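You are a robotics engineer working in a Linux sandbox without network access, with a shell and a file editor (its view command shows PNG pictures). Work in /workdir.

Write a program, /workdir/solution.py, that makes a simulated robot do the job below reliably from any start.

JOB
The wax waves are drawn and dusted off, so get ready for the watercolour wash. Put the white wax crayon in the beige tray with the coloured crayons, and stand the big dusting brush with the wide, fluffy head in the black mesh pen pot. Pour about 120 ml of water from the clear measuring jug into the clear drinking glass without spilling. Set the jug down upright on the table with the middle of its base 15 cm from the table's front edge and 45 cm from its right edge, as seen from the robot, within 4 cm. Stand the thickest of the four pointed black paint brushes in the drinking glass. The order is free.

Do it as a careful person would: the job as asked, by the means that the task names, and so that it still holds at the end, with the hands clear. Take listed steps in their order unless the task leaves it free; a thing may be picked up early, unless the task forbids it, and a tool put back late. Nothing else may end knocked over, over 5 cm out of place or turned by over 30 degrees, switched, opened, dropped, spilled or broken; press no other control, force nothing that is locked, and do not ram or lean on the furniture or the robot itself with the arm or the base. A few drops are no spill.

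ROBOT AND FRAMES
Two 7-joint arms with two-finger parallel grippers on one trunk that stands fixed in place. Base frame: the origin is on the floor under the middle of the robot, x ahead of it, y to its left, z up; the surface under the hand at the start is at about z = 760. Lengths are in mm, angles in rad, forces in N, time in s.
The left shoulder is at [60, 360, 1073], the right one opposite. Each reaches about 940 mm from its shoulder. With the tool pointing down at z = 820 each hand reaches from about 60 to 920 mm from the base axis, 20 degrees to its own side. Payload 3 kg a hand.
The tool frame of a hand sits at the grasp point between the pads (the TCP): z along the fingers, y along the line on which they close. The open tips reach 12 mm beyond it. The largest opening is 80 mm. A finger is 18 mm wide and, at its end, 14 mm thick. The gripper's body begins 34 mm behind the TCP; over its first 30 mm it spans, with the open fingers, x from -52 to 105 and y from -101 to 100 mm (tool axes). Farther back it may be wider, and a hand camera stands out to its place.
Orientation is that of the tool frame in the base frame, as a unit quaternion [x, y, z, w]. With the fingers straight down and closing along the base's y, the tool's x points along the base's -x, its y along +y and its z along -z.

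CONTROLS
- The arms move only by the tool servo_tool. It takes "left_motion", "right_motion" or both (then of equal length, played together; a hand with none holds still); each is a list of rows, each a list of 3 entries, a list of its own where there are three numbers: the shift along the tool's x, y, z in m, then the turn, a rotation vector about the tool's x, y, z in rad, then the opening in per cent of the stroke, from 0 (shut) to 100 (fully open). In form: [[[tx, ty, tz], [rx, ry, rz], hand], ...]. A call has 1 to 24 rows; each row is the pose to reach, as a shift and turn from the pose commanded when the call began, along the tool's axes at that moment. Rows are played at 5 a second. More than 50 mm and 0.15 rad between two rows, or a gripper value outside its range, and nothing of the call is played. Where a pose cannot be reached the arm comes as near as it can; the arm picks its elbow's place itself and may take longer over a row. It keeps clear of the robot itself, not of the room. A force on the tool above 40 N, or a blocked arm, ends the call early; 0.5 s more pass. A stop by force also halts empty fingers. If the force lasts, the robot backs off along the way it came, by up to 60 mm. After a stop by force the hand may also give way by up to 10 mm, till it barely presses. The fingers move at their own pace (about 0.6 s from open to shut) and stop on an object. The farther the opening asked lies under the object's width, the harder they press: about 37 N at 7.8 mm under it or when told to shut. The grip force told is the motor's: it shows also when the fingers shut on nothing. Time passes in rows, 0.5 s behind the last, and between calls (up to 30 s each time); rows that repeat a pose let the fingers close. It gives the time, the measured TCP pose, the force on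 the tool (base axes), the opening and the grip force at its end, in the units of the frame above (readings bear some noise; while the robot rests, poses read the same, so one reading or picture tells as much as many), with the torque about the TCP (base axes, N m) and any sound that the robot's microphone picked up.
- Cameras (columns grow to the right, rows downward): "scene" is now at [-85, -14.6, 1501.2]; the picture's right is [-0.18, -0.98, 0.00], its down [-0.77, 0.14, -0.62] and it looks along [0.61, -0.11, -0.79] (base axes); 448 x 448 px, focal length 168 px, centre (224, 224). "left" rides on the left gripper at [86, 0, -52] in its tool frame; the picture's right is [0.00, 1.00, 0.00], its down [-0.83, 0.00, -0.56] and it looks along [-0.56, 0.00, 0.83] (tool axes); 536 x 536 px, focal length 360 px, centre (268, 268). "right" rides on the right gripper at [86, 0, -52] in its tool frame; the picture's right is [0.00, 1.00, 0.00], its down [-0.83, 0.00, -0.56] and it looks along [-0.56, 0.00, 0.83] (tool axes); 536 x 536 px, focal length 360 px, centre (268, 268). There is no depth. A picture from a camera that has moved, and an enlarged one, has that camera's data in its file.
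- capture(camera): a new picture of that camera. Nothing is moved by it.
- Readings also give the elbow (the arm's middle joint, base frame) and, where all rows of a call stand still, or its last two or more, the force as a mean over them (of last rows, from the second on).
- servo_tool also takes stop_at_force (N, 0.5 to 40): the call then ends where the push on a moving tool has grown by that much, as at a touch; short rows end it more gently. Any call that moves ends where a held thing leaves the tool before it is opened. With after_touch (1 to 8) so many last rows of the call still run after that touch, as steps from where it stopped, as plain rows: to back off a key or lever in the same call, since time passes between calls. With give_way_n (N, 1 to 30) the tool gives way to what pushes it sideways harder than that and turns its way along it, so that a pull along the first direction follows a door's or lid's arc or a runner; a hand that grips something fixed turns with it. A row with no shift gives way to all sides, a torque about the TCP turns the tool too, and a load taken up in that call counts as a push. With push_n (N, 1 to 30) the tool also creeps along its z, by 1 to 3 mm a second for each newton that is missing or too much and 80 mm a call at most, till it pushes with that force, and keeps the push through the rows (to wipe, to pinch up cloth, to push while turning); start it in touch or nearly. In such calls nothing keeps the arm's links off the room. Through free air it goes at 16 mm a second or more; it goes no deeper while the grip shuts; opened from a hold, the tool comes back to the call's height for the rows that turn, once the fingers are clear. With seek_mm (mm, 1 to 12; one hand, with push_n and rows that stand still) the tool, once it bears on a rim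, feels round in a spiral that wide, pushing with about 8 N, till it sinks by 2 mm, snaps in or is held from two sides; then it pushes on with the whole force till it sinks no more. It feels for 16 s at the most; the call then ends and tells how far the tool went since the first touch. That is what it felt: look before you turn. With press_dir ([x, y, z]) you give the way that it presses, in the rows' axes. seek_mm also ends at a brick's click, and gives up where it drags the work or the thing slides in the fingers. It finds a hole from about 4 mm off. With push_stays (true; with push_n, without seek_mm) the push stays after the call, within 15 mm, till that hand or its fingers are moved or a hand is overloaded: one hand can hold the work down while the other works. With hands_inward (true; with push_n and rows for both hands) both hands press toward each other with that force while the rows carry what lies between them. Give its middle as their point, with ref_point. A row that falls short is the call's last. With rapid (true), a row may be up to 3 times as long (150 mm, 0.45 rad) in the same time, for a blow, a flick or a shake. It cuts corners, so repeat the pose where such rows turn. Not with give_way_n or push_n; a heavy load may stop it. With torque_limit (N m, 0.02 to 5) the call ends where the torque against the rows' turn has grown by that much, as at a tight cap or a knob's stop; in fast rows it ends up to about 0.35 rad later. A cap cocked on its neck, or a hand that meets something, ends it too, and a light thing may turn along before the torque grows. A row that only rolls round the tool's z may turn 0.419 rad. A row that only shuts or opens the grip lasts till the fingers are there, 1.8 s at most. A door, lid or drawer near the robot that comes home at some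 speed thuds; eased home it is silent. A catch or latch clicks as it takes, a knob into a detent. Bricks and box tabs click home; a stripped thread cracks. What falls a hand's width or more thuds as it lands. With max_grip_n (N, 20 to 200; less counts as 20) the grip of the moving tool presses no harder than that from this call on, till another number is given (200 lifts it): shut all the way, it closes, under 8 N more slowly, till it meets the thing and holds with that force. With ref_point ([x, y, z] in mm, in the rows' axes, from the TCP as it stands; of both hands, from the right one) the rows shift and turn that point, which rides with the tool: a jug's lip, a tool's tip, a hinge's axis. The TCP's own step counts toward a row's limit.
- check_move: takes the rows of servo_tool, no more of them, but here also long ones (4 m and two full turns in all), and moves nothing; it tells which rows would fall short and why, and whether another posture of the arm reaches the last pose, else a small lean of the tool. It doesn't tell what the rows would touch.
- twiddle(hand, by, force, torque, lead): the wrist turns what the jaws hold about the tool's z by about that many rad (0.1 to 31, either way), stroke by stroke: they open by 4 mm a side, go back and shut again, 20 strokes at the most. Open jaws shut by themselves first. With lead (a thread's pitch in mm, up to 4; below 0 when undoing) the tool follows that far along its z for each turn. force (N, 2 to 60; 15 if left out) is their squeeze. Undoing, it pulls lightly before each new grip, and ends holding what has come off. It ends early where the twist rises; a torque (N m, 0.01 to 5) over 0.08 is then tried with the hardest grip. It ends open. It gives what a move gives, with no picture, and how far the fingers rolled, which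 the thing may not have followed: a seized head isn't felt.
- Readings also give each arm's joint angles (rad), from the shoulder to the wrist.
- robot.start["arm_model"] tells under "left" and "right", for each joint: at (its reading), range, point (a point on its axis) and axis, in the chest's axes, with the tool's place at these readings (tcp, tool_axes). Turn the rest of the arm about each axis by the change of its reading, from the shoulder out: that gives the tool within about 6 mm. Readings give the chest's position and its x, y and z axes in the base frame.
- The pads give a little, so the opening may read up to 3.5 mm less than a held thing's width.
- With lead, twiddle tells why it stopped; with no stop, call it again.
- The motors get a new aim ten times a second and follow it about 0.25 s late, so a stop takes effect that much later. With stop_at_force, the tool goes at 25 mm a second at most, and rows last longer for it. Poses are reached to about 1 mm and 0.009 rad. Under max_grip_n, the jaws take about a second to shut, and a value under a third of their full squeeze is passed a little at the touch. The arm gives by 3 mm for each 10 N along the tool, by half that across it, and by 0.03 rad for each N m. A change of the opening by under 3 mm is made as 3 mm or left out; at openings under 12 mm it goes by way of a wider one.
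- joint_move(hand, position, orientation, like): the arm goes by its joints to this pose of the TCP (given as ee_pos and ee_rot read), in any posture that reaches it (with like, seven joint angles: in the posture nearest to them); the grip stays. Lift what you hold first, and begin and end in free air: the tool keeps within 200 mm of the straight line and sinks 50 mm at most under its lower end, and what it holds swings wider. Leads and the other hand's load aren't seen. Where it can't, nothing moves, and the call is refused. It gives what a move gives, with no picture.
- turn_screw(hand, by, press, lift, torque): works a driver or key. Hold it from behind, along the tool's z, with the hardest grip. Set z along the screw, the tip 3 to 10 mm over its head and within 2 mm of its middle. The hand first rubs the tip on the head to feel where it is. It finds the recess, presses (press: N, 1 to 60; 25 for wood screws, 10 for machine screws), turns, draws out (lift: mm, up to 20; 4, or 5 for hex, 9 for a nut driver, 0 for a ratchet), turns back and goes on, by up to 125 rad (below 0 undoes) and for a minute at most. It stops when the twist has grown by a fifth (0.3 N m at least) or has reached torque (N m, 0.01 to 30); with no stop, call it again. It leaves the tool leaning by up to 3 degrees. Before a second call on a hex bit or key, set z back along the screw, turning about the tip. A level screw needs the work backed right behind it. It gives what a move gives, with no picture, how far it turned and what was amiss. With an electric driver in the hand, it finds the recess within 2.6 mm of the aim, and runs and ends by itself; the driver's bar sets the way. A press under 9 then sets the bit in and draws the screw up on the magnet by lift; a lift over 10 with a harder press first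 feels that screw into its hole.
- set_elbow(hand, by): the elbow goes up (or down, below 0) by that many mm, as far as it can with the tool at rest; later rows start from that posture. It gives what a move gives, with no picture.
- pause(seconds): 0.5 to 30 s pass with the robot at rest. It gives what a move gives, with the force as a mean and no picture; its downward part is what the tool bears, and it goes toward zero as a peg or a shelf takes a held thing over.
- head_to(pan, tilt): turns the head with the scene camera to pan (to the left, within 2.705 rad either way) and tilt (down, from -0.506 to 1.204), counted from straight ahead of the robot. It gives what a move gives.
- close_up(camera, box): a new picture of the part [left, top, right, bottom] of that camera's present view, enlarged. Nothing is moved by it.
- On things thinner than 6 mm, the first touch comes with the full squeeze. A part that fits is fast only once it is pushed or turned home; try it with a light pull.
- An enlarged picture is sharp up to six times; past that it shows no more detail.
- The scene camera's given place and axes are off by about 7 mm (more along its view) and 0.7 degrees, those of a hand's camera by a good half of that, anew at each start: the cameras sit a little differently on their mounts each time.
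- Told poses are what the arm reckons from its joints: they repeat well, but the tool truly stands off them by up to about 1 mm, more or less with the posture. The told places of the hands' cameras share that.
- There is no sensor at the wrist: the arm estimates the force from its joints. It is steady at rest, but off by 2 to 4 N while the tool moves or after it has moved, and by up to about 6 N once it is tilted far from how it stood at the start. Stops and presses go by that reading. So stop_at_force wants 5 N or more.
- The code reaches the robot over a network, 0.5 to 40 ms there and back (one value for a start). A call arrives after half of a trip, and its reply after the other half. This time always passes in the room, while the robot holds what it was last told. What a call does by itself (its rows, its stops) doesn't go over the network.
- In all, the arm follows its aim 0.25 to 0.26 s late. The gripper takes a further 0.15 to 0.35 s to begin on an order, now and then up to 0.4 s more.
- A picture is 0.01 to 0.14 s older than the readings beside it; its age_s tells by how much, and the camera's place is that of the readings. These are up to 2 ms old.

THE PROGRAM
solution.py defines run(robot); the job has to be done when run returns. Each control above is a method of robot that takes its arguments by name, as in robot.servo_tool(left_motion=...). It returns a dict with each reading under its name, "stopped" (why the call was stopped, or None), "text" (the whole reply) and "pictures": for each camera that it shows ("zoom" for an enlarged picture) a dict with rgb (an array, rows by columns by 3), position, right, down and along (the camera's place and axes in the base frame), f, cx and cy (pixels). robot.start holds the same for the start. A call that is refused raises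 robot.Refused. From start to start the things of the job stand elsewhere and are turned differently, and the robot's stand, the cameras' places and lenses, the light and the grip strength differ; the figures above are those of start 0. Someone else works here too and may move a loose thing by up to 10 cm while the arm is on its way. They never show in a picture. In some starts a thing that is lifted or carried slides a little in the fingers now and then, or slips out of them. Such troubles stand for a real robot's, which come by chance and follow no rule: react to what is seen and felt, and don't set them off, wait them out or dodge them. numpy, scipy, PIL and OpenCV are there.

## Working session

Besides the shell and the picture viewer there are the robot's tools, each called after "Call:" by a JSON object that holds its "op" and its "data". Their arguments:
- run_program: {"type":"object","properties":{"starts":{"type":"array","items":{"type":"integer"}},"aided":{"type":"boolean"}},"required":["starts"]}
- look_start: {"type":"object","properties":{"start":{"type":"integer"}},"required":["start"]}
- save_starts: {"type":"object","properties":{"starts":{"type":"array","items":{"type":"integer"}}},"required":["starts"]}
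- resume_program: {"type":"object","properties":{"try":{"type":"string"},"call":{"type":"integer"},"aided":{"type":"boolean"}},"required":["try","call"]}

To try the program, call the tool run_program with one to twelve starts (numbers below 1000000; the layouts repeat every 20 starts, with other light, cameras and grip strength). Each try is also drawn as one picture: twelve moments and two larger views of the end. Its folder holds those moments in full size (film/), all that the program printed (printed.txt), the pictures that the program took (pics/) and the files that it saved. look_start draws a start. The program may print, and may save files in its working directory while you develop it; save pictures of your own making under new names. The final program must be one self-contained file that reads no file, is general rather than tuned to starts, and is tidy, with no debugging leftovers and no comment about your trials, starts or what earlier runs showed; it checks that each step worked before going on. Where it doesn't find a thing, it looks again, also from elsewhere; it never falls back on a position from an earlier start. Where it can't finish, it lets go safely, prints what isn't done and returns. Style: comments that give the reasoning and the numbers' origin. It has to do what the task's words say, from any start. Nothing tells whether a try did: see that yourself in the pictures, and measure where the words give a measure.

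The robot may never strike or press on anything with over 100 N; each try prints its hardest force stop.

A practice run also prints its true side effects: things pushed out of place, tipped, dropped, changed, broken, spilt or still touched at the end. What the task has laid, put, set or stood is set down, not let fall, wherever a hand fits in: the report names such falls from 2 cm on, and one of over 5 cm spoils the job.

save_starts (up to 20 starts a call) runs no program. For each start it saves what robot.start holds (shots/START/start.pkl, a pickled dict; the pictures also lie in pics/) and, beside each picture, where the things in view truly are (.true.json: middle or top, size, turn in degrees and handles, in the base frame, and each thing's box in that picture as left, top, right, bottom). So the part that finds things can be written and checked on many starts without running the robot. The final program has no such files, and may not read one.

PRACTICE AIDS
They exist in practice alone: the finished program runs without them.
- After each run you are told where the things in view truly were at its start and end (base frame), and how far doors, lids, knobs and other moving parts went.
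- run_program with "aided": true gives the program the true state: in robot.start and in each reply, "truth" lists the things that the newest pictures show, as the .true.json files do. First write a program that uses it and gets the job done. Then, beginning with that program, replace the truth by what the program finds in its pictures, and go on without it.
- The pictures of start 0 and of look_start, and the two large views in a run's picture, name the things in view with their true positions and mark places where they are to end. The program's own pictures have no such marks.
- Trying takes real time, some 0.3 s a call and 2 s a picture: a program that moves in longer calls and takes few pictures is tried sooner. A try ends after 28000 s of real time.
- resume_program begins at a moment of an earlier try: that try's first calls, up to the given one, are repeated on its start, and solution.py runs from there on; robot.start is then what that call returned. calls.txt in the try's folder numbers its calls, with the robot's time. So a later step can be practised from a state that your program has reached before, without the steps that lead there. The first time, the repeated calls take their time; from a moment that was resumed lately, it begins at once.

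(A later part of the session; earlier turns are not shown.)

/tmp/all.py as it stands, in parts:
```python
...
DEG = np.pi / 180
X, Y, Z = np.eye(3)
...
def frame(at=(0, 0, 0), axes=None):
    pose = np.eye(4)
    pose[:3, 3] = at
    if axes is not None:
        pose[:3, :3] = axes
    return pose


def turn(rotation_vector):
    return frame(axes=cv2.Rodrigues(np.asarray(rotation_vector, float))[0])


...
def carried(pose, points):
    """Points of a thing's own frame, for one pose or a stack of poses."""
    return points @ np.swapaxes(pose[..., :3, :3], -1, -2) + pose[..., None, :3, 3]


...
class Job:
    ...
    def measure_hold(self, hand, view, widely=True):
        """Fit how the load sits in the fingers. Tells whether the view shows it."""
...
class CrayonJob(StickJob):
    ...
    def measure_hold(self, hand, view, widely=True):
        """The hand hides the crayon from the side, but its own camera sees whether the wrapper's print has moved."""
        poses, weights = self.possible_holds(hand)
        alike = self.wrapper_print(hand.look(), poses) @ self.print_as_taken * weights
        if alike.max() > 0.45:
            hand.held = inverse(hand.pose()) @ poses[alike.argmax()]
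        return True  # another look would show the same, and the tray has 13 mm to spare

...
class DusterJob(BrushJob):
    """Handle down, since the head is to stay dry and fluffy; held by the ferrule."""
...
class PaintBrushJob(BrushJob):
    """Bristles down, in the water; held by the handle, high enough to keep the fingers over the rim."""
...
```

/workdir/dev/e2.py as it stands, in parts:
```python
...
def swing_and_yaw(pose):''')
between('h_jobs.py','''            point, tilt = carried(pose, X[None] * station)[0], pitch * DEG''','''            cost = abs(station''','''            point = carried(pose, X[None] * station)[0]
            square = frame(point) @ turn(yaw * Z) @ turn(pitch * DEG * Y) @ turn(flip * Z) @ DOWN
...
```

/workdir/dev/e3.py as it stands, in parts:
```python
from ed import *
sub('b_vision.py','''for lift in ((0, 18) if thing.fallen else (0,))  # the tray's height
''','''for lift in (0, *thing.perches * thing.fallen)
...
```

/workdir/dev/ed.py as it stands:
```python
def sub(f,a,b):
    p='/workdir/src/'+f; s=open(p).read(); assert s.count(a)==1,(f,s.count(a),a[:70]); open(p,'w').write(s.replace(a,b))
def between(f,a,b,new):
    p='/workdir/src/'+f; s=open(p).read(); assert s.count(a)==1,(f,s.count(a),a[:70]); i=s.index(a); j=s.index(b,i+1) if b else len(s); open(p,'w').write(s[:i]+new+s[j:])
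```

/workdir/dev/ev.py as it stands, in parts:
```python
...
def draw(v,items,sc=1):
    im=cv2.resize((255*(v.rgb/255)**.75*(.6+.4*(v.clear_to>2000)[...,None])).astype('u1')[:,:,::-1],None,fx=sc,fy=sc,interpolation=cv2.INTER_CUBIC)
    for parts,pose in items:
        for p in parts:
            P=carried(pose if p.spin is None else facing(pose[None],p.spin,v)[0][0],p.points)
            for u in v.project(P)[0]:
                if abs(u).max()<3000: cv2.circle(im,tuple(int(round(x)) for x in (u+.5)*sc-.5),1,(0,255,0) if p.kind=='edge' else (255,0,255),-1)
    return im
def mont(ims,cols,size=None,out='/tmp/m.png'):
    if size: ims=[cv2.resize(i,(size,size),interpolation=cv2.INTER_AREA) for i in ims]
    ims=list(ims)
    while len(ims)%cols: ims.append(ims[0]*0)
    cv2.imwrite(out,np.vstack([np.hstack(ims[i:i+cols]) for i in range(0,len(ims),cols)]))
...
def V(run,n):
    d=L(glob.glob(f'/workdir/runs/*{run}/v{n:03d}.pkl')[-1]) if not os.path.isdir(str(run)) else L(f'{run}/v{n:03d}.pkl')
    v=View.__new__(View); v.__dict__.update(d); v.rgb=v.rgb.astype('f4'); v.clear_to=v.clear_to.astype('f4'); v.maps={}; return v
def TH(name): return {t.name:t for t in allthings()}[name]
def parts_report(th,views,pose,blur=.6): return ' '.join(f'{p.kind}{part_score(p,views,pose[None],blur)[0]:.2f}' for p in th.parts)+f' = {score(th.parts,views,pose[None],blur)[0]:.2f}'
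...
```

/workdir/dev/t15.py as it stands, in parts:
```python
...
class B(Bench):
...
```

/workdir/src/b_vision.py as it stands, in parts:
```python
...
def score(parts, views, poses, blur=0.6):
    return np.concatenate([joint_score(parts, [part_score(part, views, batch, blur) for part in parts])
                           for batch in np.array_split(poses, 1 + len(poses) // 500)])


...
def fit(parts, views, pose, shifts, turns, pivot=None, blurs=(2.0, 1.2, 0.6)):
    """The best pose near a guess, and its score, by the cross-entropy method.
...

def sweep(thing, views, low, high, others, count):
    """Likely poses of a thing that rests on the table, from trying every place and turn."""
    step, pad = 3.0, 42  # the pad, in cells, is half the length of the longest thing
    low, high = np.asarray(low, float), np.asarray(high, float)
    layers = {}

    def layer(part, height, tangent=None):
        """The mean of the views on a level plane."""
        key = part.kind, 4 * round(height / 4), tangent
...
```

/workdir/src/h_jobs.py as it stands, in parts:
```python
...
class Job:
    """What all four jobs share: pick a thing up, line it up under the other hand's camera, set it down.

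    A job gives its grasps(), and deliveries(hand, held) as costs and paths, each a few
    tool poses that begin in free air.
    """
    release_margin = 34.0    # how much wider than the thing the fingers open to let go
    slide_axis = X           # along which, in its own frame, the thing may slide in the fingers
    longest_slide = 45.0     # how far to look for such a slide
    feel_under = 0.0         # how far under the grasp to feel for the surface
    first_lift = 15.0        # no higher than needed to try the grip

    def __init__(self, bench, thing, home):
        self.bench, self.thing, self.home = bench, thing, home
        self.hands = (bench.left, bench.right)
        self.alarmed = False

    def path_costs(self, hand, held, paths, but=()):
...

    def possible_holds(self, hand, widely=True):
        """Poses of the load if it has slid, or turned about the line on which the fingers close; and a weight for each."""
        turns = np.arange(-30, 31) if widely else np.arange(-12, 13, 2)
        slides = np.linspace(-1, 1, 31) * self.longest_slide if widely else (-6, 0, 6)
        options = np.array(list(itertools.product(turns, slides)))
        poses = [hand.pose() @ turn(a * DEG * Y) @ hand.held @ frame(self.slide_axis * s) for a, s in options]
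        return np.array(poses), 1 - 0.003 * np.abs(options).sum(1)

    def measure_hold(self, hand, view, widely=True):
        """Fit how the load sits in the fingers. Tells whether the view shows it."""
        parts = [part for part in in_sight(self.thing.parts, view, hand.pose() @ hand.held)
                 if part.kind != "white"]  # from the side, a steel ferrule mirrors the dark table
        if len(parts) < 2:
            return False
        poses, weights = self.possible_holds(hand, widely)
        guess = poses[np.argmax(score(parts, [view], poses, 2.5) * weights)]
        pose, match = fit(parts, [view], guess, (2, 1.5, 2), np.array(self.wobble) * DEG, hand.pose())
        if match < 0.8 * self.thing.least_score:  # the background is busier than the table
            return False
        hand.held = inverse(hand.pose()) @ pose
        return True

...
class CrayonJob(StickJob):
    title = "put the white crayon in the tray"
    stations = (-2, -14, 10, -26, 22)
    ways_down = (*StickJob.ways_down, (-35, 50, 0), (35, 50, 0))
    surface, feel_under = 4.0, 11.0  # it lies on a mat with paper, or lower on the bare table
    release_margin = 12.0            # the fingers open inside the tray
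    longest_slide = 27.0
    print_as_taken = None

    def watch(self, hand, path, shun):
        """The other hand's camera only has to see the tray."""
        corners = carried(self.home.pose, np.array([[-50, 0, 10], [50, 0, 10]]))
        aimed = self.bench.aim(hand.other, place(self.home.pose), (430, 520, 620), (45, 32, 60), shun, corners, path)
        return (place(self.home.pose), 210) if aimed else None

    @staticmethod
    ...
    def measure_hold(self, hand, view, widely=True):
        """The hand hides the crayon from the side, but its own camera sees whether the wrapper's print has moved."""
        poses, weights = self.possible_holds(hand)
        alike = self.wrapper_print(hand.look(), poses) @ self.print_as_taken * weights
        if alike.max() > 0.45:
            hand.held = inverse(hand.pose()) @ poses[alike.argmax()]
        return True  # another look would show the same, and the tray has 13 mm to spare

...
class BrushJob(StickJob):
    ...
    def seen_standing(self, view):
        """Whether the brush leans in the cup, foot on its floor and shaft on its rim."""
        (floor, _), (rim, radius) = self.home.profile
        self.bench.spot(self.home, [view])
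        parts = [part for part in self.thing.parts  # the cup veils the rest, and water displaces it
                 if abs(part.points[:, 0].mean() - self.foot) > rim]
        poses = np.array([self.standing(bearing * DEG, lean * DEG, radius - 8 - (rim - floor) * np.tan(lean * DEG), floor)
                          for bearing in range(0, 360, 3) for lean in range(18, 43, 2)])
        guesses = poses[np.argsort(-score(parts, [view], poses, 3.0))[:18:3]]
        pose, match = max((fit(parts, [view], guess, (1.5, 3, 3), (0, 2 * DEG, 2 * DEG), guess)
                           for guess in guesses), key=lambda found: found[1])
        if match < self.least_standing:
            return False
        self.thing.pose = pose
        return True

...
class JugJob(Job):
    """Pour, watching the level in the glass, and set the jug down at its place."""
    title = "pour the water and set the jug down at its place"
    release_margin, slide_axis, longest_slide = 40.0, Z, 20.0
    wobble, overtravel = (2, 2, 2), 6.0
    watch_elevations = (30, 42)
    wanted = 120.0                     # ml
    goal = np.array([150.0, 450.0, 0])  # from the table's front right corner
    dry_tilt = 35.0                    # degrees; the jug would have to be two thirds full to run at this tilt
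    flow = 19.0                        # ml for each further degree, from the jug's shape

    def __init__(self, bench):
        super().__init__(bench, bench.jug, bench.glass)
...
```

```bash
cd /workdir/runs; for s in 4 12 16 15 6; do echo == $s; grep -E 'INJECT|TROUBLE|took|hold dust|spot (white|dust)' 023_start$s/log.txt | cut -c1-135 | awk '!s[substr($0,index($0,"]"))]++' | head -26; done
```

```text
== 4
[153|64] spot white crayon [7] True (685.0,53.6,767.0 y94 t0) same 0.98 other 0.8
[184|79] took white crayon left (685.4,48.3,779.1 y94 t15) at [-5.  0. 12.] width 7.3 30.9
[199|86] INJECT slip white crayon (414.5,25.5,879.2 y88 t0)
[204|90] TROUBLE the white crayon slipped out of the fingers
[214|94] spot white crayon [10] True (413.2,24.3,767.0 y87 t0) same 0.71 other 0.74
[222|98] spot white crayon [11] True (413.3,24.1,767.0 y87 t0) same 0.72 other 0.85
[249|114] spot white crayon [12] True (413.6,26.4,781.6 y88 t1) same 0.66 other 0.66
[249|114] TROUBLE no hand can get at the white crayon
[256|117] spot white crayon [13] True (413.4,26.2,781.8 y88 t1) same 0.61 other 0.65
[264|121] spot white crayon [14] True (413.6,26.3,780.3 y88 t2) same 0.69 other 0.64
[288|135] spot white crayon [15] True (413.9,26.3,779.3 y88 t2) same 0.64 other 0.67
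[296|139] spot white crayon [16] True (413.5,26.4,779.2 y88 t2) same 0.64 other 0.68
[304|142] spot white crayon [17] True (413.5,26.2,778.9 y88 t2) same 0.88 other 0.66
[329|156] spot white crayon [18] True (414.0,26.2,779.6 y88 t2) same 0.63 other 0.66
[337|160] spot white crayon [19] True (413.5,26.3,779.6 y88 t3) same 0.72 other 0.66
[345|164] spot white crayon [20] True (413.4,26.1,781.4 y88 t3) same 0.64 other 0.67
[369|178] spot white crayon [21] True (413.6,26.3,781.6 y88 t3) same 0.65 other 0.64
[397|196] spot dusting brush [23] True (325.5,284.6,770.0 y-11 t3) same 0.90 other 0.51
[418|210] took dusting brush left (363.6,277.1,775.1 y-11 t15) at [39.  0.  3.] width 14.9 30.9
[441|220] INJECT slip dusting brush (391.3,351.7,943.7 y87 t42)
[446|224] TROUBLE the dusting brush slipped out of the fingers
[466|236] spot dusting brush [25] True (388.2,340.8,770.0 y93 t3) same 0.97 other 0.59
[505|258] spot dusting brush [27] True (388.6,341.4,770.0 y93 t3) same 0.89 other 0.62
[528|273] took dusting brush left (389.5,323.3,775.9 y93 t25) at [-18.   0.   7.] width 17.5 31.0
[550|286] spot dusting brush [29] True (387.5,338.7,770.0 y93 t3) same 0.78 other 0.97
[593|312] spot dusting brush [31] True (387.3,338.3,770.0 y92 t3) same 0.89 other 0.61
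== 12
[159|64] spot white crayon [7] True (786.0,204.9,767.0 y93 t0) same 0.92 other 0.82
[196|80] took white crayon left (786.0,206.2,779.1 y-87 t15) at [ 1.  0. 12.] width 7.3 23.8
[202|83] INJECT slip white crayon (786.1,204.6,851.3 y93 t0)
[208|87] TROUBLE the white crayon slipped out of the fingers
[219|91] spot white crayon [10] True (786.1,204.3,767.0 y93 t0) same 0.75 other 0.76
[227|95] spot white crayon [11] True (786.1,204.0,767.0 y93 t0) same 0.76 other 0.75
[241|101] spot white crayon [12] True (785.6,204.4,767.0 y93 t0) same 0.72 other 0.65
[281|119] took white crayon left (785.5,205.7,779.1 y-87 t15) at [ 1. -0. 12.] width 7.3 24.3
[356|152] spot white crayon [18] True (468.7,370.3,767.0 y48 t0) same 0.92 other 0.7
[384|168] spot dusting brush [21] True (349.8,228.2,770.0 y83 t3) same 0.83 other 0.49
[405|181] took dusting brush left (354.6,267.7,775.9 y-97 t25) at [40.  0.  4.] width 14.3 23.7
[438|196] INJECT slip dusting brush (501.9,387.1,960.9 y-93 t52)
[445|200] TROUBLE the dusting brush slipped out of the fingers
[465|211] spot dusting brush [23] True (463.8,371.6,770.0 y-101 t3) same 0.57 other 0.66
[491|224] spot dusting brush [24] True (465.5,372.7,770.0 y-102 t3) same 0.67 other 0.6
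[491|224] TROUBLE no hand can get at the dusting brush
[499|228] spot dusting brush [25] True (465.9,372.9,770.0 y-102 t3) same 0.91 other 0.66
[520|239] spot dusting brush [26] True (465.7,372.8,770.0 y-102 t3) same 0.90 other 0.66
[528|242] spot dusting brush [27] True (465.6,372.7,770.0 y-102 t3) same 0.65 other 0.9
[548|252] spot dusting brush [28] True (465.6,372.6,770.0 y-102 t3) same 0.67 other 0.59
[557|256] spot dusting brush [29] True (465.9,372.6,770.0 y-102 t3) same 0.58 other 0.93
[578|266] spot dusting brush [30] True (465.8,373.1,770.0 y-102 t3) same 0.68 other 0.89
[624|294] took thick paint brush left (625.8,232.8,775.9 y-85 t25) at [-25.   0.  10.] width 9.8 23.9
[670|314] INJECT slip thick paint brush (473.5,151.1,960.4 y85 t44)
[677|318] TROUBLE the thick paint brush slipped out of the fingers
[814|390] took thick paint brush left (531.1,162.6,775.1 y71 t15) at [12.  0.  9.] width 10.5 23.8
== 16
[160|64] spot white crayon [7] True (785.2,6.5,767.0 y93 t0) same 0.93 other 0.81
[197|80] took white crayon left (784.8,13.7,780.2 y-87 t35) at [ 7. -0. 13.] width 7.4 23.3
[209|86] INJECT slip white crayon (729.9,43.1,890.1 y68 t22)
[216|89] TROUBLE the white crayon slipped out of the fingers
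[228|94] spot white crayon [10] True (735.4,43.8,767.0 y66 t0) same 0.75 other 0.73
[237|97] spot white crayon [11] True (735.5,43.8,767.0 y66 t0) same 0.76 other 0.92
[260|110] spot white crayon [12] True (735.4,42.8,767.0 y66 t0) same 0.64 other 0.66
[300|128] took white crayon left (733.3,37.9,779.1 y66 t15) at [-5.  0. 12.] width 7.4 22.8
[374|161] spot white crayon [18] True (407.3,254.9,767.0 y127 t0) same 0.94 other 0.77
[402|177] spot dusting brush [21] True (379.3,29.9,770.0 y-90 t3) same 0.79 other 0.44
[423|190] took dusting brush left (379.4,-8.0,774.0 y107 t0) at [38. -0.  2.] width 14.2 22.9
[446|200] INJECT slip dusting brush (504.3,203.6,961.0 y-151 t51)
[453|204] TROUBLE the dusting brush slipped out of the fingers
[471|214] spot dusting brush [23] True (483.5,223.5,770.0 y150 t3) same 0.71 other 0.61
[510|235] spot dusting brush [25] True (488.8,221.5,777.6 y149 t7) same 0.50 other 0.69
[540|251] spot dusting brush [27] True (487.9,221.4,778.5 y149 t7) same 0.64 other 0.79
[563|266] took dusting brush left (476.6,228.4,782.4 y166 t15) at [14. -0.  2.] width 17.0 23.4
[586|278] spot dusting brush [29] True (497.8,224.3,770.0 y166 t3) same 0.57 other 0.67
[619|296] spot dusting brush [31] True (499.8,224.7,777.9 y167 t7) same 0.69 other 0.52
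[648|312] spot dusting brush [33] True (504.9,223.8,770.0 y166 t3) same 0.49 other 0.79
[676|327] spot dusting brush [35] True (504.8,223.9,770.0 y166 t3) same 0.52 other 0.63
[701|342] took dusting brush left (491.3,227.3,773.2 y166 t0) at [14.  0.  2.] width 18.0 22.8
[701|342] TROUBLE there is no free place for the dusting brush
[715|348] TROUBLE the arm finds no way to take the dusting brush there
[848|419] took thick paint brush left (600.6,-110.0,775.1 y115 t15) at [-22.  -0.   9.] width 10.1 23.1
[871|430] INJECT slip thick paint brush (443.5,-79.3,972.8 y37 t59)
== 15
[173|65] spot white crayon [7] True (685.1,54.0,767.0 y94 t0) same 0.97 other 0.8
[210|81] took white crayon left (685.5,48.7,779.1 y94 t15) at [-5. -0. 12.] width 7.3 29.5
[223|87] INJECT slip white crayon (523.6,67.7,879.7 y127 t1)
[232|91] TROUBLE the white crayon slipped out of the fingers
[243|95] spot white crayon [10] True (575.9,84.9,767.0 y115 t0) same 0.75 other 0.85
[253|100] spot white crayon [11] True (576.0,84.6,767.0 y115 t0) same 0.74 other 0.74
[277|110] spot white crayon [13] True (576.3,84.9,767.0 y115 t0) same 0.61 other 0.64
[314|129] took white crayon left (578.5,80.1,779.1 y115 t15) at [-5.  0. 12.] width 7.5 28.9
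[391|163] spot white crayon [19] True (439.3,77.1,767.0 y144 t0) same 0.94 other 0.79
[437|188] spot dusting brush [22] True (265.4,192.6,770.0 y70 t3) same 0.86 other 0.54
[461|202] took dusting brush right (279.2,229.9,775.9 y-110 t25) at [40. -0.  4.] width 14.3 29.2
[474|207] INJECT slip dusting brush (343.9,241.8,923.7 y78 t28)
[480|211] TROUBLE the dusting brush slipped out of the fingers
[509|226] spot dusting brush [24] True (349.3,233.9,770.0 y73 t3) same 0.91 other 0.64
[556|251] spot dusting brush [26] True (349.1,232.2,770.0 y72 t3) same 0.67 other 0.52
[581|266] took dusting brush right (363.6,277.9,774.5 y55 t0) at [48. -0.  2.] width 13.6 28.9
[613|282] spot dusting brush [28] True (373.6,215.9,770.0 y64 t3) same 0.73 other 0.59
[656|305] spot dusting brush [30] True (374.3,218.0,770.0 y63 t3) same 0.49 other 0.59
[682|320] took dusting brush right (391.4,251.9,774.0 y-117 t0) at [38. -0.  2.] width 14.1 28.7
[713|333] hold dusting brush 32 False 0.58 [0. 0. 0.] [0. 0. 0.] (491.4,327.0,984.3 y89 t68)
[732|341] hold dusting brush 33 False 0.60 [0. 0. 0.] [0. 0. 0.] (489.7,327.0,984.5 y89 t68)
[748|348] TROUBLE the dusting brush met something on its way down
[764|355] hold dusting brush 34 False 0.54 [0. 0. 0.] [0. 0. 0.] (490.4,326.6,984.8 y89 t68)
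[781|362] hold dusting brush 35 True 0.87 [  0.1 -12.4  -0.2] [ 2.  -1.3  7.3] (490.5,340.5,977.8 y90 t80)
[788|364] hold dusting brush 36 True 0.90 [  0.1 -12.4  -0.6] [ 2.9 -1.5  8. ] (490.9,326.7,983.2 y91 t68)
[900|424] took thick paint brush left (519.0,138.0,775.9 y-90 t25) at [-40.   0.  10.] width 9.0 29.1
== 6
[178|66] spot white crayon [7] True (736.1,52.4,767.0 y93 t0) same 0.97 other 0.79
[215|82] took white crayon left (736.4,47.2,779.1 y93 t15) at [-5.  0. 12.] width 7.4 21.9
[232|90] INJECT slip white crayon (478.4,154.4,869.8 y132 t0)
[237|94] TROUBLE the white crayon slipped out of the fingers
[248|98] spot white crayon [10] True (476.9,155.1,767.0 y133 t0) same 0.76 other 0.79
[275|113] spot dusting brush [12] True (310.3,236.7,770.0 y73 t3) same 0.77 other 0.52
[298|126] took dusting brush left (322.3,274.5,775.9 y-124 t25) at [40. -0.  4.] width 14.4 22.3
[306|130] INJECT slip dusting brush (300.4,241.5,884.0 y56 t3)
[313|134] TROUBLE the dusting brush slipped out of the fingers
[331|143] spot dusting brush [14] False (300.2,241.4,770.0 y56 t3) same 0.54 other 0.52
[350|154] spot dusting brush [15] False (300.2,241.4,770.0 y56 t3) same 0.51 other 0.53
[354|154] spot dusting brush [14, 15] False (300.2,241.4,770.0 y56 t3) same 0.49 other 0.54
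[367|161] spot dusting brush [16] False (300.2,241.4,770.0 y56 t3) same 0.48 other 0.54
[371|161] spot dusting brush [14, 15, 16] False (300.2,241.4,770.0 y56 t3) same 0.48 other 0.5
[479|220] spot dusting brush [24] False (515.2,-724.8,785.2 y-175 t6) same 0.50 other 0.54
[499|231] spot dusting brush [25] False (515.2,-724.8,785.2 y-175 t6) same 0.50 other 0.54
[502|231] spot dusting brush [24, 25] False (515.2,-724.8,785.2 y-175 t6) same 0.50 other 0.53
[518|240] spot dusting brush [26] False (515.2,-724.8,785.2 y-175 t6) same 0.51 other 0.64
[522|240] spot dusting brush [24, 25, 26] False (515.2,-724.8,785.2 y-175 t6) same 0.59 other 0.53
[522|240] TROUBLE the dusting brush is nowhere to be seen
[582|276] took thick paint brush left (570.2,122.7,775.9 y-90 t25) at [-25.   0.  10.] width 10.0 22.6
[603|286] INJECT slip thick paint brush (558.1,82.3,891.4 y-116 t8)
[612|290] TROUBLE the thick paint brush slipped out of the fingers
[670|321] took thick paint brush left (581.6,100.8,775.9 y-115 t25) at [-25.  -0.  10.] width 9.8 22.7
[793|378] spot dusting brush [37] False (300.2,241.4,770.0 y56 t3) same 0.56 other 0.56
[806|385] spot dusting brush [38] False (300.2,241.4,770.0 y56 t3) same 0.48 other 0.52
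```

```bash
cd /workdir/runs; grep -A12 '\[701|342\] took' 023_start16/log.txt | cut -c1-150;  grep -A4 '\[563|266\] took' 023_start16/log.txt | cut -c1-150; grep -A3 '\[581|266\] took' 023_start15/log.txt | cut -c1-150;  grep -A3 '\[528|273\] took' 023_start4/log.txt | cut -c1-150; cd ../dev; cat > a.py <<'E'
from ev import *
t=TH('dusting brush')
ims=[]
for n in (32,33,34,35):
    v=V('023_start15',n); ims.append(draw(v,[(t.parts,v.other@v.held)]))
    print(n,parts_report(t,[v],v.other@V('023_start15',37).held))
for n in (27,28,35,36):
    v=V('023_start16',n); ims.append(draw(v,[(t.parts,v.poses[t.name])]))
mont(ims,4,420)
E
python a.py
```

```text
[701|342] took dusting brush left (491.3,227.3,773.2 y166 t0) at [14.  0.  2.] width 18.0 22.8
[701|342] best left None None 2 (491.2,227.3,787.4 y166 t0) [-0.2  0.4  0.4  2.5 -0.6  0.3  0.5]
[701|342] TROUBLE there is no free place for the dusting brush
[701|342] best left None None 0 (491.2,227.3,787.4 y166 t0) [-0.2  0.4  0.4  2.5 -0.6  0.3  0.5]
[715|348] best left None None 0 (491.7,227.3,787.7 y166 t0) [-0.2  0.4  0.4  2.5 -0.6  0.3  0.5]
[715|348] TROUBLE the arm finds no way to take the dusting brush there
[715|348] best left None None 0 (491.7,227.3,787.7 y166 t0) [-0.2  0.4  0.4  2.5 -0.6  0.3  0.5]
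[715|348] TROUBLE the arm finds no way to take the dusting brush there
[716|348] best left None None 12 (491.7,227.3,787.7 y166 t0) [-0.2  0.4  0.4  2.5 -0.6  0.3  0.5]
[716|348] TROUBLE there is no free place for the dusting brush
[717|348] best left None None 12 (491.7,227.3,787.7 y166 t0) [-0.2  0.4  0.4  2.5 -0.6  0.3  0.5]
[717|348] TROUBLE there is no free place for the dusting brush
[718|348] best left None None 12 (491.7,227.3,787.7 y166 t0) [-0.2  0.4  0.4  2.5 -0.6  0.3  0.5]
[563|266] took dusting brush left (476.6,228.4,782.4 y166 t15) at [14. -0.  2.] width 17.0 23.4
[568|268] TROUBLE the dusting brush slipped out of the fingers
[583|278] best left 44 (0.0, 0) 248 (509.2,219.9,1032.0 y165 t29) [-0.4  0.2  0.7  2.  -0.1  1.6  0.1]
[586|278] spot dusting brush [29] True (497.8,224.3,770.0 y166 t3) same 0.57 other 0.67
[587|278] best left None None 0 (509.2,219.9,1032.0 y165 t29) [-0.4  0.2  0.7  2.  -0.1  1.6  0.1]
[581|266] took dusting brush right (363.6,277.9,774.5 y55 t0) at [48. -0.  2.] width 13.6 28.9
[589|270] TROUBLE the dusting brush slipped out of the fingers
[610|282] best left 24 (0.1, 0) 208 (335.8,215.8,1031.2 y90 t29) [ 0.4 -0.5  0.3  2.7 -0.3  1.3 -0.8]
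[613|282] spot dusting brush [28] True (373.6,215.9,770.0 y64 t3) same 0.73 other 0.59
[528|273] took dusting brush left (389.5,323.3,775.9 y93 t25) at [-18.   0.   7.] width 17.5 31.0
[532|275] TROUBLE the dusting brush slipped out of the fingers
[547|286] best left 24 (0.0, 0) 217 (388.3,319.1,1031.4 y90 t29) [-0.4 -0.7  0.7  2.7 -0.1  1.1 -1.3]
[550|286] spot dusting brush [29] True (387.5,338.7,770.0 y93 t3) same 0.78 other 0.97
32 warm1.00 warm0.83 white0.71 black1.00 edge-0.12 edge0.25 edge0.29 edge0.38 edge-0.01 = 0.57
33 warm1.00 warm0.61 white0.80 black1.00 edge0.99 edge0.85 edge0.73 edge0.49 edge0.76 = 0.86
34 warm1.00 warm0.81 white0.66 black1.00 edge-0.08 edge0.48 edge0.15 edge0.36 edge0.00 = 0.56
35 warm1.00 warm0.61 white0.82 black1.00 edge0.79 edge0.83 edge0.78 edge0.56 edge0.70 = 0.86
```

View /tmp/m.png

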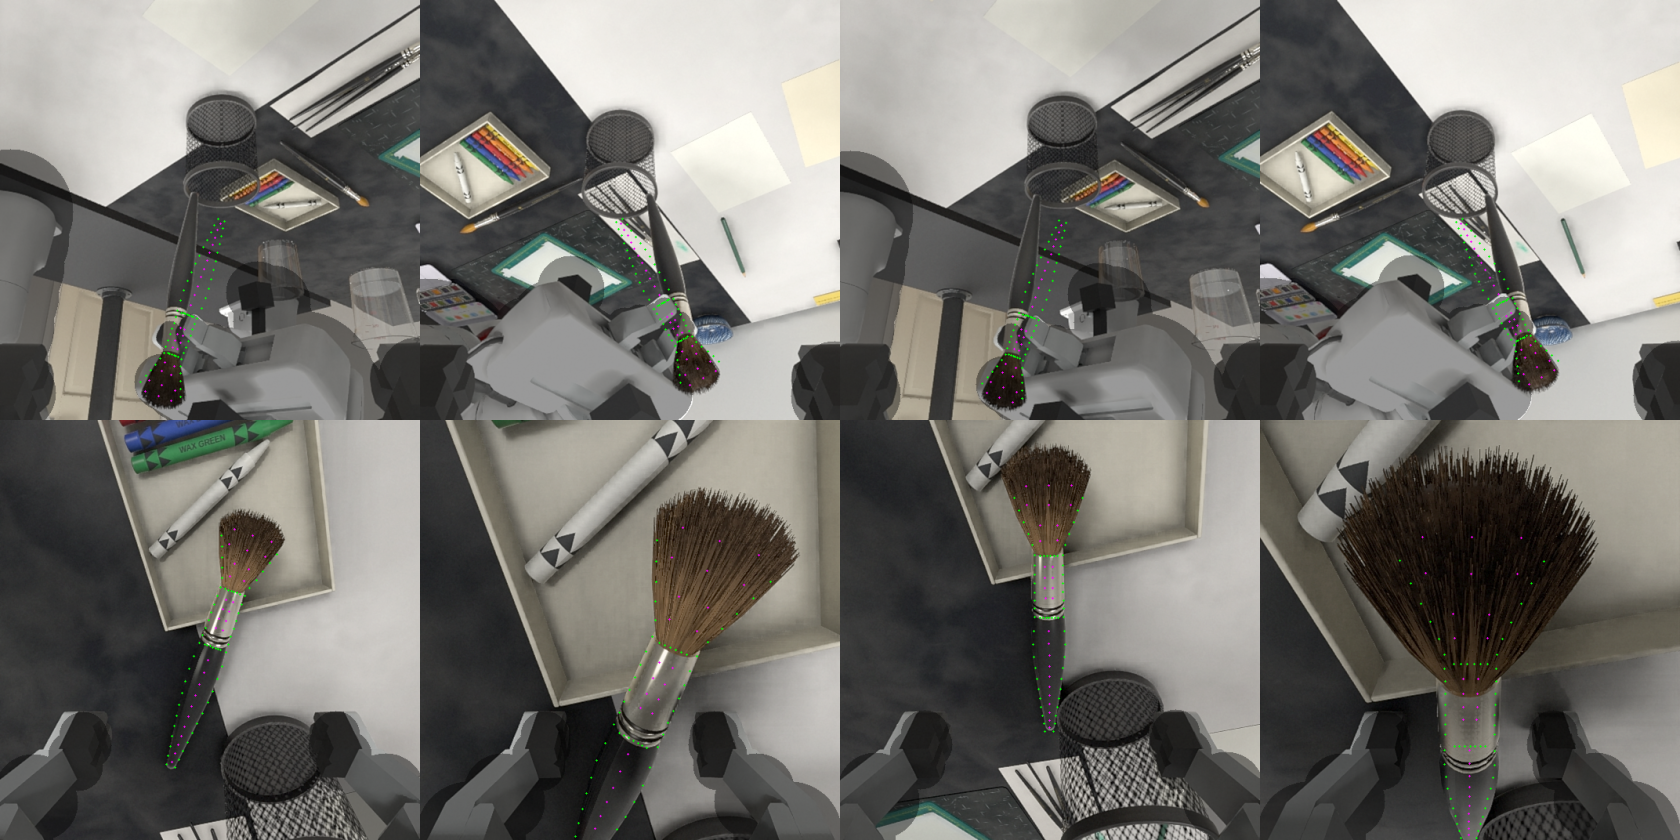

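```bash
cd /workdir/dev; cat > t16.py <<'E'
"hold measurement: recorded views, with the belief disturbed"
from ev import *
import re
from t15 import B
class H:
    def __init__(s,pose,held): s.p=pose; s.held=held
    def pose(s): return s.p
cases=[]
for d in sorted(glob.glob('/workdir/runs/0[12][039]_*')+glob.glob('/workdir/runs/022_*')):
    if not os.path.exists(d+'/log.txt') or '/010_' in d or '/013_' in d: continue
    for name,n in re.findall(r'hold (dusting brush|thick paint brush) (\d+) True',open(d+'/log.txt').read()): cases.append((d,name,int(n)))
cases+=[('/workdir/runs/023_start15','dusting brush',n) for n in (32,33,34)]
b=B(); rng=np.random.default_rng(int(sys.argv[1]) if len(sys.argv)>1 else 0); bad=miss=tot=0; errs=[]; t0=time.time()
for d,name,n in cases:
    v=V(d,n); truth=V(d,37 if '023_start15' in d and n<37 else n+1).held
    job=DusterJob(b,b.duster,b.pot) if name[0]=='d' else PaintBrushJob(b,b.brush,b.glass)
    for rep in range(3):
        a,s=rng.uniform(-22,22),rng.uniform(-20,20)
        if rep==0: a=s=0
        h=H(v.other,turn(a*DEG*Y)@truth@frame(s*X)); ok=job.measure_hold(h,v)
        e=np.linalg.norm(carried(h.held,X[None]*job.foot)-carried(truth,X[None]*job.foot)); tot+=1
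        if not ok or e>6: print(d[14:],name,n,ok,round(a),round(s),'err',round(e,1),'score at truth',parts_report(job.thing,[v],v.other@truth)[-4:]); miss+=not ok; bad+=ok
        else: errs.append(e)
print(tot,'miss',miss,'bad',bad,'median',np.median(errs).round(1),(time.time()-t0)/tot)
E
python t16.py
```

```text
019_start109 dusting brush 16 True 5 20 err 6.2 score at truth 0.57Traceback (most recent call last):
  File "/workdir/dev/t16.py", line 20, in <module>
    h=H(v.other,turn(a*DEG*Y)@truth@frame(s*X)); ok=job.measure_hold(h,v)
                ~~~~~~~~~~~~~^~~~~~
ValueError: matmul: Input operand 1 does not have enough dimensions (has 0, gufunc core with signature (n?,k),(k,m?)->(n?,m?) requires 1)
```

```bash
cd /workdir/dev; sed -i 's/^    job=DusterJob/    if truth is None or V(d,n+1).cam!=v.cam: continue\n    job=DusterJob/' t16.py; python t16.py
```

```text
019_start109 dusting brush 16 True 5 20 err 6.2 score at truth 0.57
022_start7 dusting brush 49 True 14 19 err 6.9 score at truth 0.61
022_start7 dusting brush 50 True 21 19 err 18.6 score at truth 0.53
022_start7 dusting brush 62 True 3 13 err 9.5 score at truth 0.61
023_start15 dusting brush 32 True 0 0 err 6.6 score at truth 0.57
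023_start15 dusting brush 32 True 12 -13 err 6.4 score at truth 0.57
023_start15 dusting brush 32 True 3 1 err 6.4 score at truth 0.57
219 miss 0 bad 7 median 0.5 0.18267858627179986
```

```bash
cd /workdir/dev; sed -i 's/h=H(v.other,turn(a\*DEG\*Y)@truth@frame(s\*X))/h=H(v.other,frame([0,rng.uniform(-2,2),rng.uniform(-8,8)])@turn(a*DEG*Y)@truth@frame(s*X) if rep else v.held)/' t16.py; sed -i 's/^    job=DusterJob/    if "022_start7" in d: continue\n    job=DusterJob/' t16.py; python t16.py | tail -22
```

```text
019_start109 dusting brush 16 False 21 2 err 46.2 score at truth 0.57
019_start109 dusting brush 16 False 17 -11 err 41.9 score at truth 0.57
019_start116 dusting brush 122 True -20 13 err 7.7 score at truth 0.74
019_start116 dusting brush 124 False 0 19 err 18.4 score at truth 0.71
019_start116 dusting brush 125 True 7 18 err 19.1 score at truth 0.75
020_start135 dusting brush 16 True 11 -2 err 25.7 score at truth 0.85
022_start1 thick paint brush 51 True 4 8 err 8.2 score at truth 0.64
022_start1 thick paint brush 51 True 10 16 err 7.2 score at truth 0.64
023_start15 dusting brush 32 False 0 0 err 37.3 score at truth 0.57
023_start15 dusting brush 32 True -16 7 err 6.3 score at truth 0.57
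023_start15 dusting brush 32 True 8 -6 err 6.5 score at truth 0.57
023_start15 dusting brush 33 False 0 0 err 37.3 score at truth 0.86
023_start15 dusting brush 34 False 0 0 err 37.3 score at truth 0.56
195 miss 6 bad 7 median 0.8 0.16637185170100285
```

```bash
cd /workdir/dev; cat > e4.py <<'E'
from ed import *
sub('b_vision.py','''def sweep(thing, views, low, high, others, count):''','''def best_fit(parts, views, poses, shifts, turns, pivot=None, weights=1.0):
    """Of many poses, refine the six likeliest that differ by over 8 mm; the best one and its score."""
    points = carried(poses, np.vstack([part.points[[0, -1]] for part in parts]))
    weights = np.broadcast_to(weights, len(poses))
    likely, found = score(parts, views, poses, 2.5) * weights, []
    while len(found) < 6 and likely.max() > 0:
        index = likely.argmax()
        pose, match = fit(parts, views, poses[index], shifts, turns, poses[index] if pivot is None else pivot)
        found.append((pose, match, match * weights[index]))
        likely[np.linalg.norm(points - points[index], axis=-1).max(1) < 8] = 0
    return max(found, key=lambda entry: entry[2])[:2]


def sweep(thing, views, low, high, others, count):''')
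between('h_jobs.py','''    def possible_holds(self''','''    def measure_hold(self, hand, view, widely=True):
        """Fit''','''    def possible_holds(self, hand, depths=(0,)):
        """Poses of the load if it has slid, or turned about the line on which the fingers close; and their weights."""
        options = np.array(list(itertools.product(range(-30, 31), np.linspace(-1, 1, 31) * self.longest_slide, depths)))
        poses = [frame(depth * Z) @ turn(angle * DEG * Y) @ hand.held @ frame(slide * self.slide_axis)
                 for angle, slide, depth in options]
        return hand.pose() @ np.array(poses), 1 - 0.003 * np.abs(options).sum(1)

''')
sub('h_jobs.py','''        poses, weights = self.possible_holds(hand, widely)
        guess = poses[np.argmax(score(parts, [view], poses, 2.5) * weights)]
        pose, match = fit(parts, [view], guess, (2, 1.5, 2), np.array(self.wobble) * DEG, hand.pose())
''','''        poses, weights = self.possible_holds(hand, (-6, 0, 6))
        pose, match = best_fit(parts, [view], poses, (2, 1.5, 2), np.array(self.wobble) * DEG, hand.pose(), weights)
''')
E
python e4.py;  python t16.py | tail -22; grep -n "widely" ../src/*.py
```

```text
019_start101 thick paint brush 39 True 16 -19 err 6.9 score at truth 0.60
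019_start106 thick paint brush 55 True -3 18 err 9.2 score at truth 0.59
019_start116 dusting brush 125 True 7 18 err 8.5 score at truth 0.75
020_start113 thick paint brush 47 True 7 17 err 8.1 score at truth 0.60
023_start12 thick paint brush 48 True 2 4 err 6.6 score at truth 0.55
023_start15 dusting brush 32 True 0 0 err 6.6 score at truth 0.57
023_start15 dusting brush 32 True -16 7 err 6.3 score at truth 0.57
023_start15 dusting brush 32 True 8 -6 err 6.1 score at truth 0.57
195 miss 0 bad 8 median 1.1 0.7499713836572109
../src/h_jobs.py:140:    def measure_hold(self, hand, view, widely=True):
../src/h_jobs.py:337:    def measure_hold(self, hand, view, widely=True):
../src/h_jobs.py:588:                self.measure_hold(hand, view, widely=False)
```

```bash
cd /workdir/dev; cat > e5.py <<'E'
from ed import *
between('b_vision.py','def best_fit(','def sweep(','''def best_fit(parts, views, poses, count, shifts, turns, pivot=None, weights=1.0):
    """Of many poses, refine so many likely ones that differ by over 8 mm; the best of them and its score."""
    points = carried(poses, np.vstack([part.points[[0, -1]] for part in parts]))
    weights = np.broadcast_to(weights, len(poses))
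    likely, found = score(parts, views, poses, 2.5) * weights, []
    for _ in range(count):
        index = likely.argmax()
        pose, match = fit(parts, views, poses[index], shifts, turns, poses[index] if pivot is None else pivot)
        found.append((pose, match, match * weights[index]))
        likely[np.linalg.norm(points - points[index], axis=-1).max(1) < 8] = 0
    return max(found, key=lambda entry: entry[2])[:2]


''')
between('h_jobs.py','''    def possible_holds(self''','''    def measure_hold(self, hand, view, widely=True):
        """Fit''','''    def possible_holds(self, hand, turns, slides, depths=(0,)):
        """Poses of the load if it has turned or slid between the pads; and a weight for each."""
        options = np.array(list(itertools.product(turns, slides, depths)))
        poses = [frame(depth * Z) @ turn(angle * DEG * Y) @ hand.held @ frame(slide * self.slide_axis)
                 for angle, slide, depth in options]
        return hand.pose() @ np.array(poses), 1 - 0.003 * np.abs(options).sum(1)

''')
sub('h_jobs.py','''        poses, weights = self.possible_holds(hand, (-6, 0, 6))
        pose, match = best_fit(parts, [view], poses, (2, 1.5, 2), np.array(self.wobble) * DEG, hand.pose(), weights)
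''','''        if widely:
            poses, weights = self.possible_holds(hand, range(-30, 31), self.slides, (-6, 0, 6))
        else:  # quick enough to do while the water runs
            poses, weights = self.possible_holds(hand, range(-12, 13, 2), (-6, 0, 6))
        pose, match = best_fit(parts, [view], poses, 6 if widely else 1,
                               (2, 1.5, 2), np.array(self.wobble) * DEG, hand.pose(), weights)
''')
sub('h_jobs.py','''    longest_slide = 45.0     # how far to look for such a slide
''','''    slides = range(-45, 46, 3)
''')
sub('h_jobs.py','''    longest_slide = 27.0
''','''    slides = np.linspace(-27, 27, 31)
''')
sub('h_jobs.py','''    release_margin, slide_axis, longest_slide = 40.0, Z, 20.0
''','''    release_margin, slide_axis, slides = 40.0, Z, range(-16, 17, 4)
''')
sub('h_jobs.py','''        poses, weights = self.possible_holds(hand)
''','''        poses, weights = self.possible_holds(hand, range(-30, 31), self.slides)
''')
between('h_jobs.py','''        guesses = poses[np.argsort(-score(parts, [view], poses, 3.0))''','''        if match < self.least_standing''','''        pose, match = best_fit(parts, [view], poses, 6, (1.5, 3, 3), (0, 2 * DEG, 2 * DEG))
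''')
E
python e5.py; sed -i "s/'err',round(e,1),/'err',(carried(inverse(truth)@h.held,X[None]*job.foot)[0]-X*job.foot).round(1),/" t16.py; python t16.py 1| tail -22; cat t13.py; python t13.py | tail -30
```

```text
019_start106 thick paint brush 55 True 8 17 err [7.1 3.6 0. ] score at truth 0.59
019_start108 thick paint brush 45 True -11 11 err [5.6 4.8 0.3] score at truth 0.61
019_start109 dusting brush 16 True -17 -12 err [-6.5 -1.3 -0.2] score at truth 0.57
022_start13 thick paint brush 56 True -5 19 err [ 7.7  5.3 -0.1] score at truth 0.59
022_start9 thick paint brush 29 True -9 19 err [5.7 3.5 0.4] score at truth 0.59
023_start12 thick paint brush 48 True -13 2 err [ 7.9 -4.9  1.2] score at truth 0.55
023_start16 thick paint brush 57 True 21 20 err [13.9  8.6  5.5] score at truth 0.57
023_start8 thick paint brush 32 True 16 17 err [5.8 3.8 0.1] score at truth 0.60
023_start15 dusting brush 32 True 0 0 err [-1.2  5.4 -3.6] score at truth 0.57
023_start15 dusting brush 32 True -22 -12 err [ 0.1  3.2 -5.4] score at truth 0.57
023_start15 dusting brush 32 True -13 -9 err [ 0.   3.6 -5.1] score at truth 0.57
195 miss 0 bad 11 median 1.0 0.7517986701085018
from ev import *
import re,types
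def standing_fit(job,views):
    (floor, _), (rim, radius) = job.home.profile
    parts = [part for part in job.thing.parts if abs(part.points[:, 0].mean() - job.foot) > rim]
    poses = np.array([job.standing(bearing * DEG, lean * DEG, radius - 8 - (rim - floor) * np.tan(lean * DEG), floor)
                      for bearing in range(0, 360, 3) for lean in range(18, 43, 2)])
    guesses = poses[np.argsort(-score(parts, views, poses, 3.0))[:18:3]]
    pose, match = max((fit(parts, views, guess, (1.5, 3, 3), (0, 2 * DEG, 2 * DEG), guess) for guess in guesses), key=lambda found: found[1])
    return parts,pose,match
ims=[]
for r in RUNS:
    log=open(glob.glob(f'/workdir/runs/{r}/log.txt')[0]).read()
    ns=[int(n) for n in re.findall(r'standing (\d+)',log)]
    for n in ns[:-1] if len(ns)>1 else ns:
        v=V(r,n); pot=TH('pen pot'); pot.pose=v.poses['pen pot']; th=TH('dusting brush')
        job=DusterJob.__new__(DusterJob); job.thing,job.home=th,pot
        parts,pose,m=standing_fit(job,[v])
        print(r,n,parts_report(replace(th,parts=parts),[v],pose))
        im=draw(v,[(parts,pose)],2); c=v.project(place(pose)+pose[:3,0]*30)[0]*2
        ims.append(cv2.getRectSubPix(im,(400,400),tuple(map(float,c))))
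mont(ims,5,360)
013_start62 17 warm0.66 warm0.42 white0.75 edge0.30 edge0.58 edge0.47 = 0.59
013_start64 26 warm0.84 warm0.48 white0.55 edge0.78 edge0.76 edge0.83 = 0.70
013_start74 18 warm0.91 warm0.52 white0.85 edge0.73 edge0.82 edge0.71 = 0.79
013_start75 17 warm0.95 warm0.59 white0.88 edge0.28 edge0.52 edge0.50 = 0.70
013_start91 17 warm0.84 warm0.57 white0.46 edge0.31 edge0.52 edge0.50 = 0.59
019_start101 18 warm1.00 warm0.86 white0.50 edge0.87 edge0.77 edge1.00 = 0.83
019_start103 18 warm0.88 warm0.46 white0.44 edge0.33 edge0.46 edge0.39 = 0.55
019_start105 31 warm0.95 warm0.79 white0.42 edge0.46 edge0.57 edge0.50 = 0.67
019_start106 31 warm0.78 warm0.27 white0.58 edge0.22 edge0.62 edge0.45 = 0.51
019_start106 32 warm0.96 warm0.62 white0.94 edge0.94 edge0.86 edge0.96 = 0.89
019_start107 18 warm0.90 warm0.72 white0.31 edge0.65 edge0.74 edge0.66 = 0.66
019_start108 23 warm0.92 warm0.78 white0.88 edge0.49 edge0.61 edge0.52 = 0.80
019_start109 18 warm0.92 warm0.39 white0.48 edge0.27 edge0.44 edge-0.18 = 0.48
019_start109 19 warm0.40 warm0.40 white0.40 edge0.20 edge0.20 edge0.20 = 0.38
019_start116 346 warm0.40 warm0.40 white0.40 edge0.20 edge0.20 edge0.20 = 0.38
```

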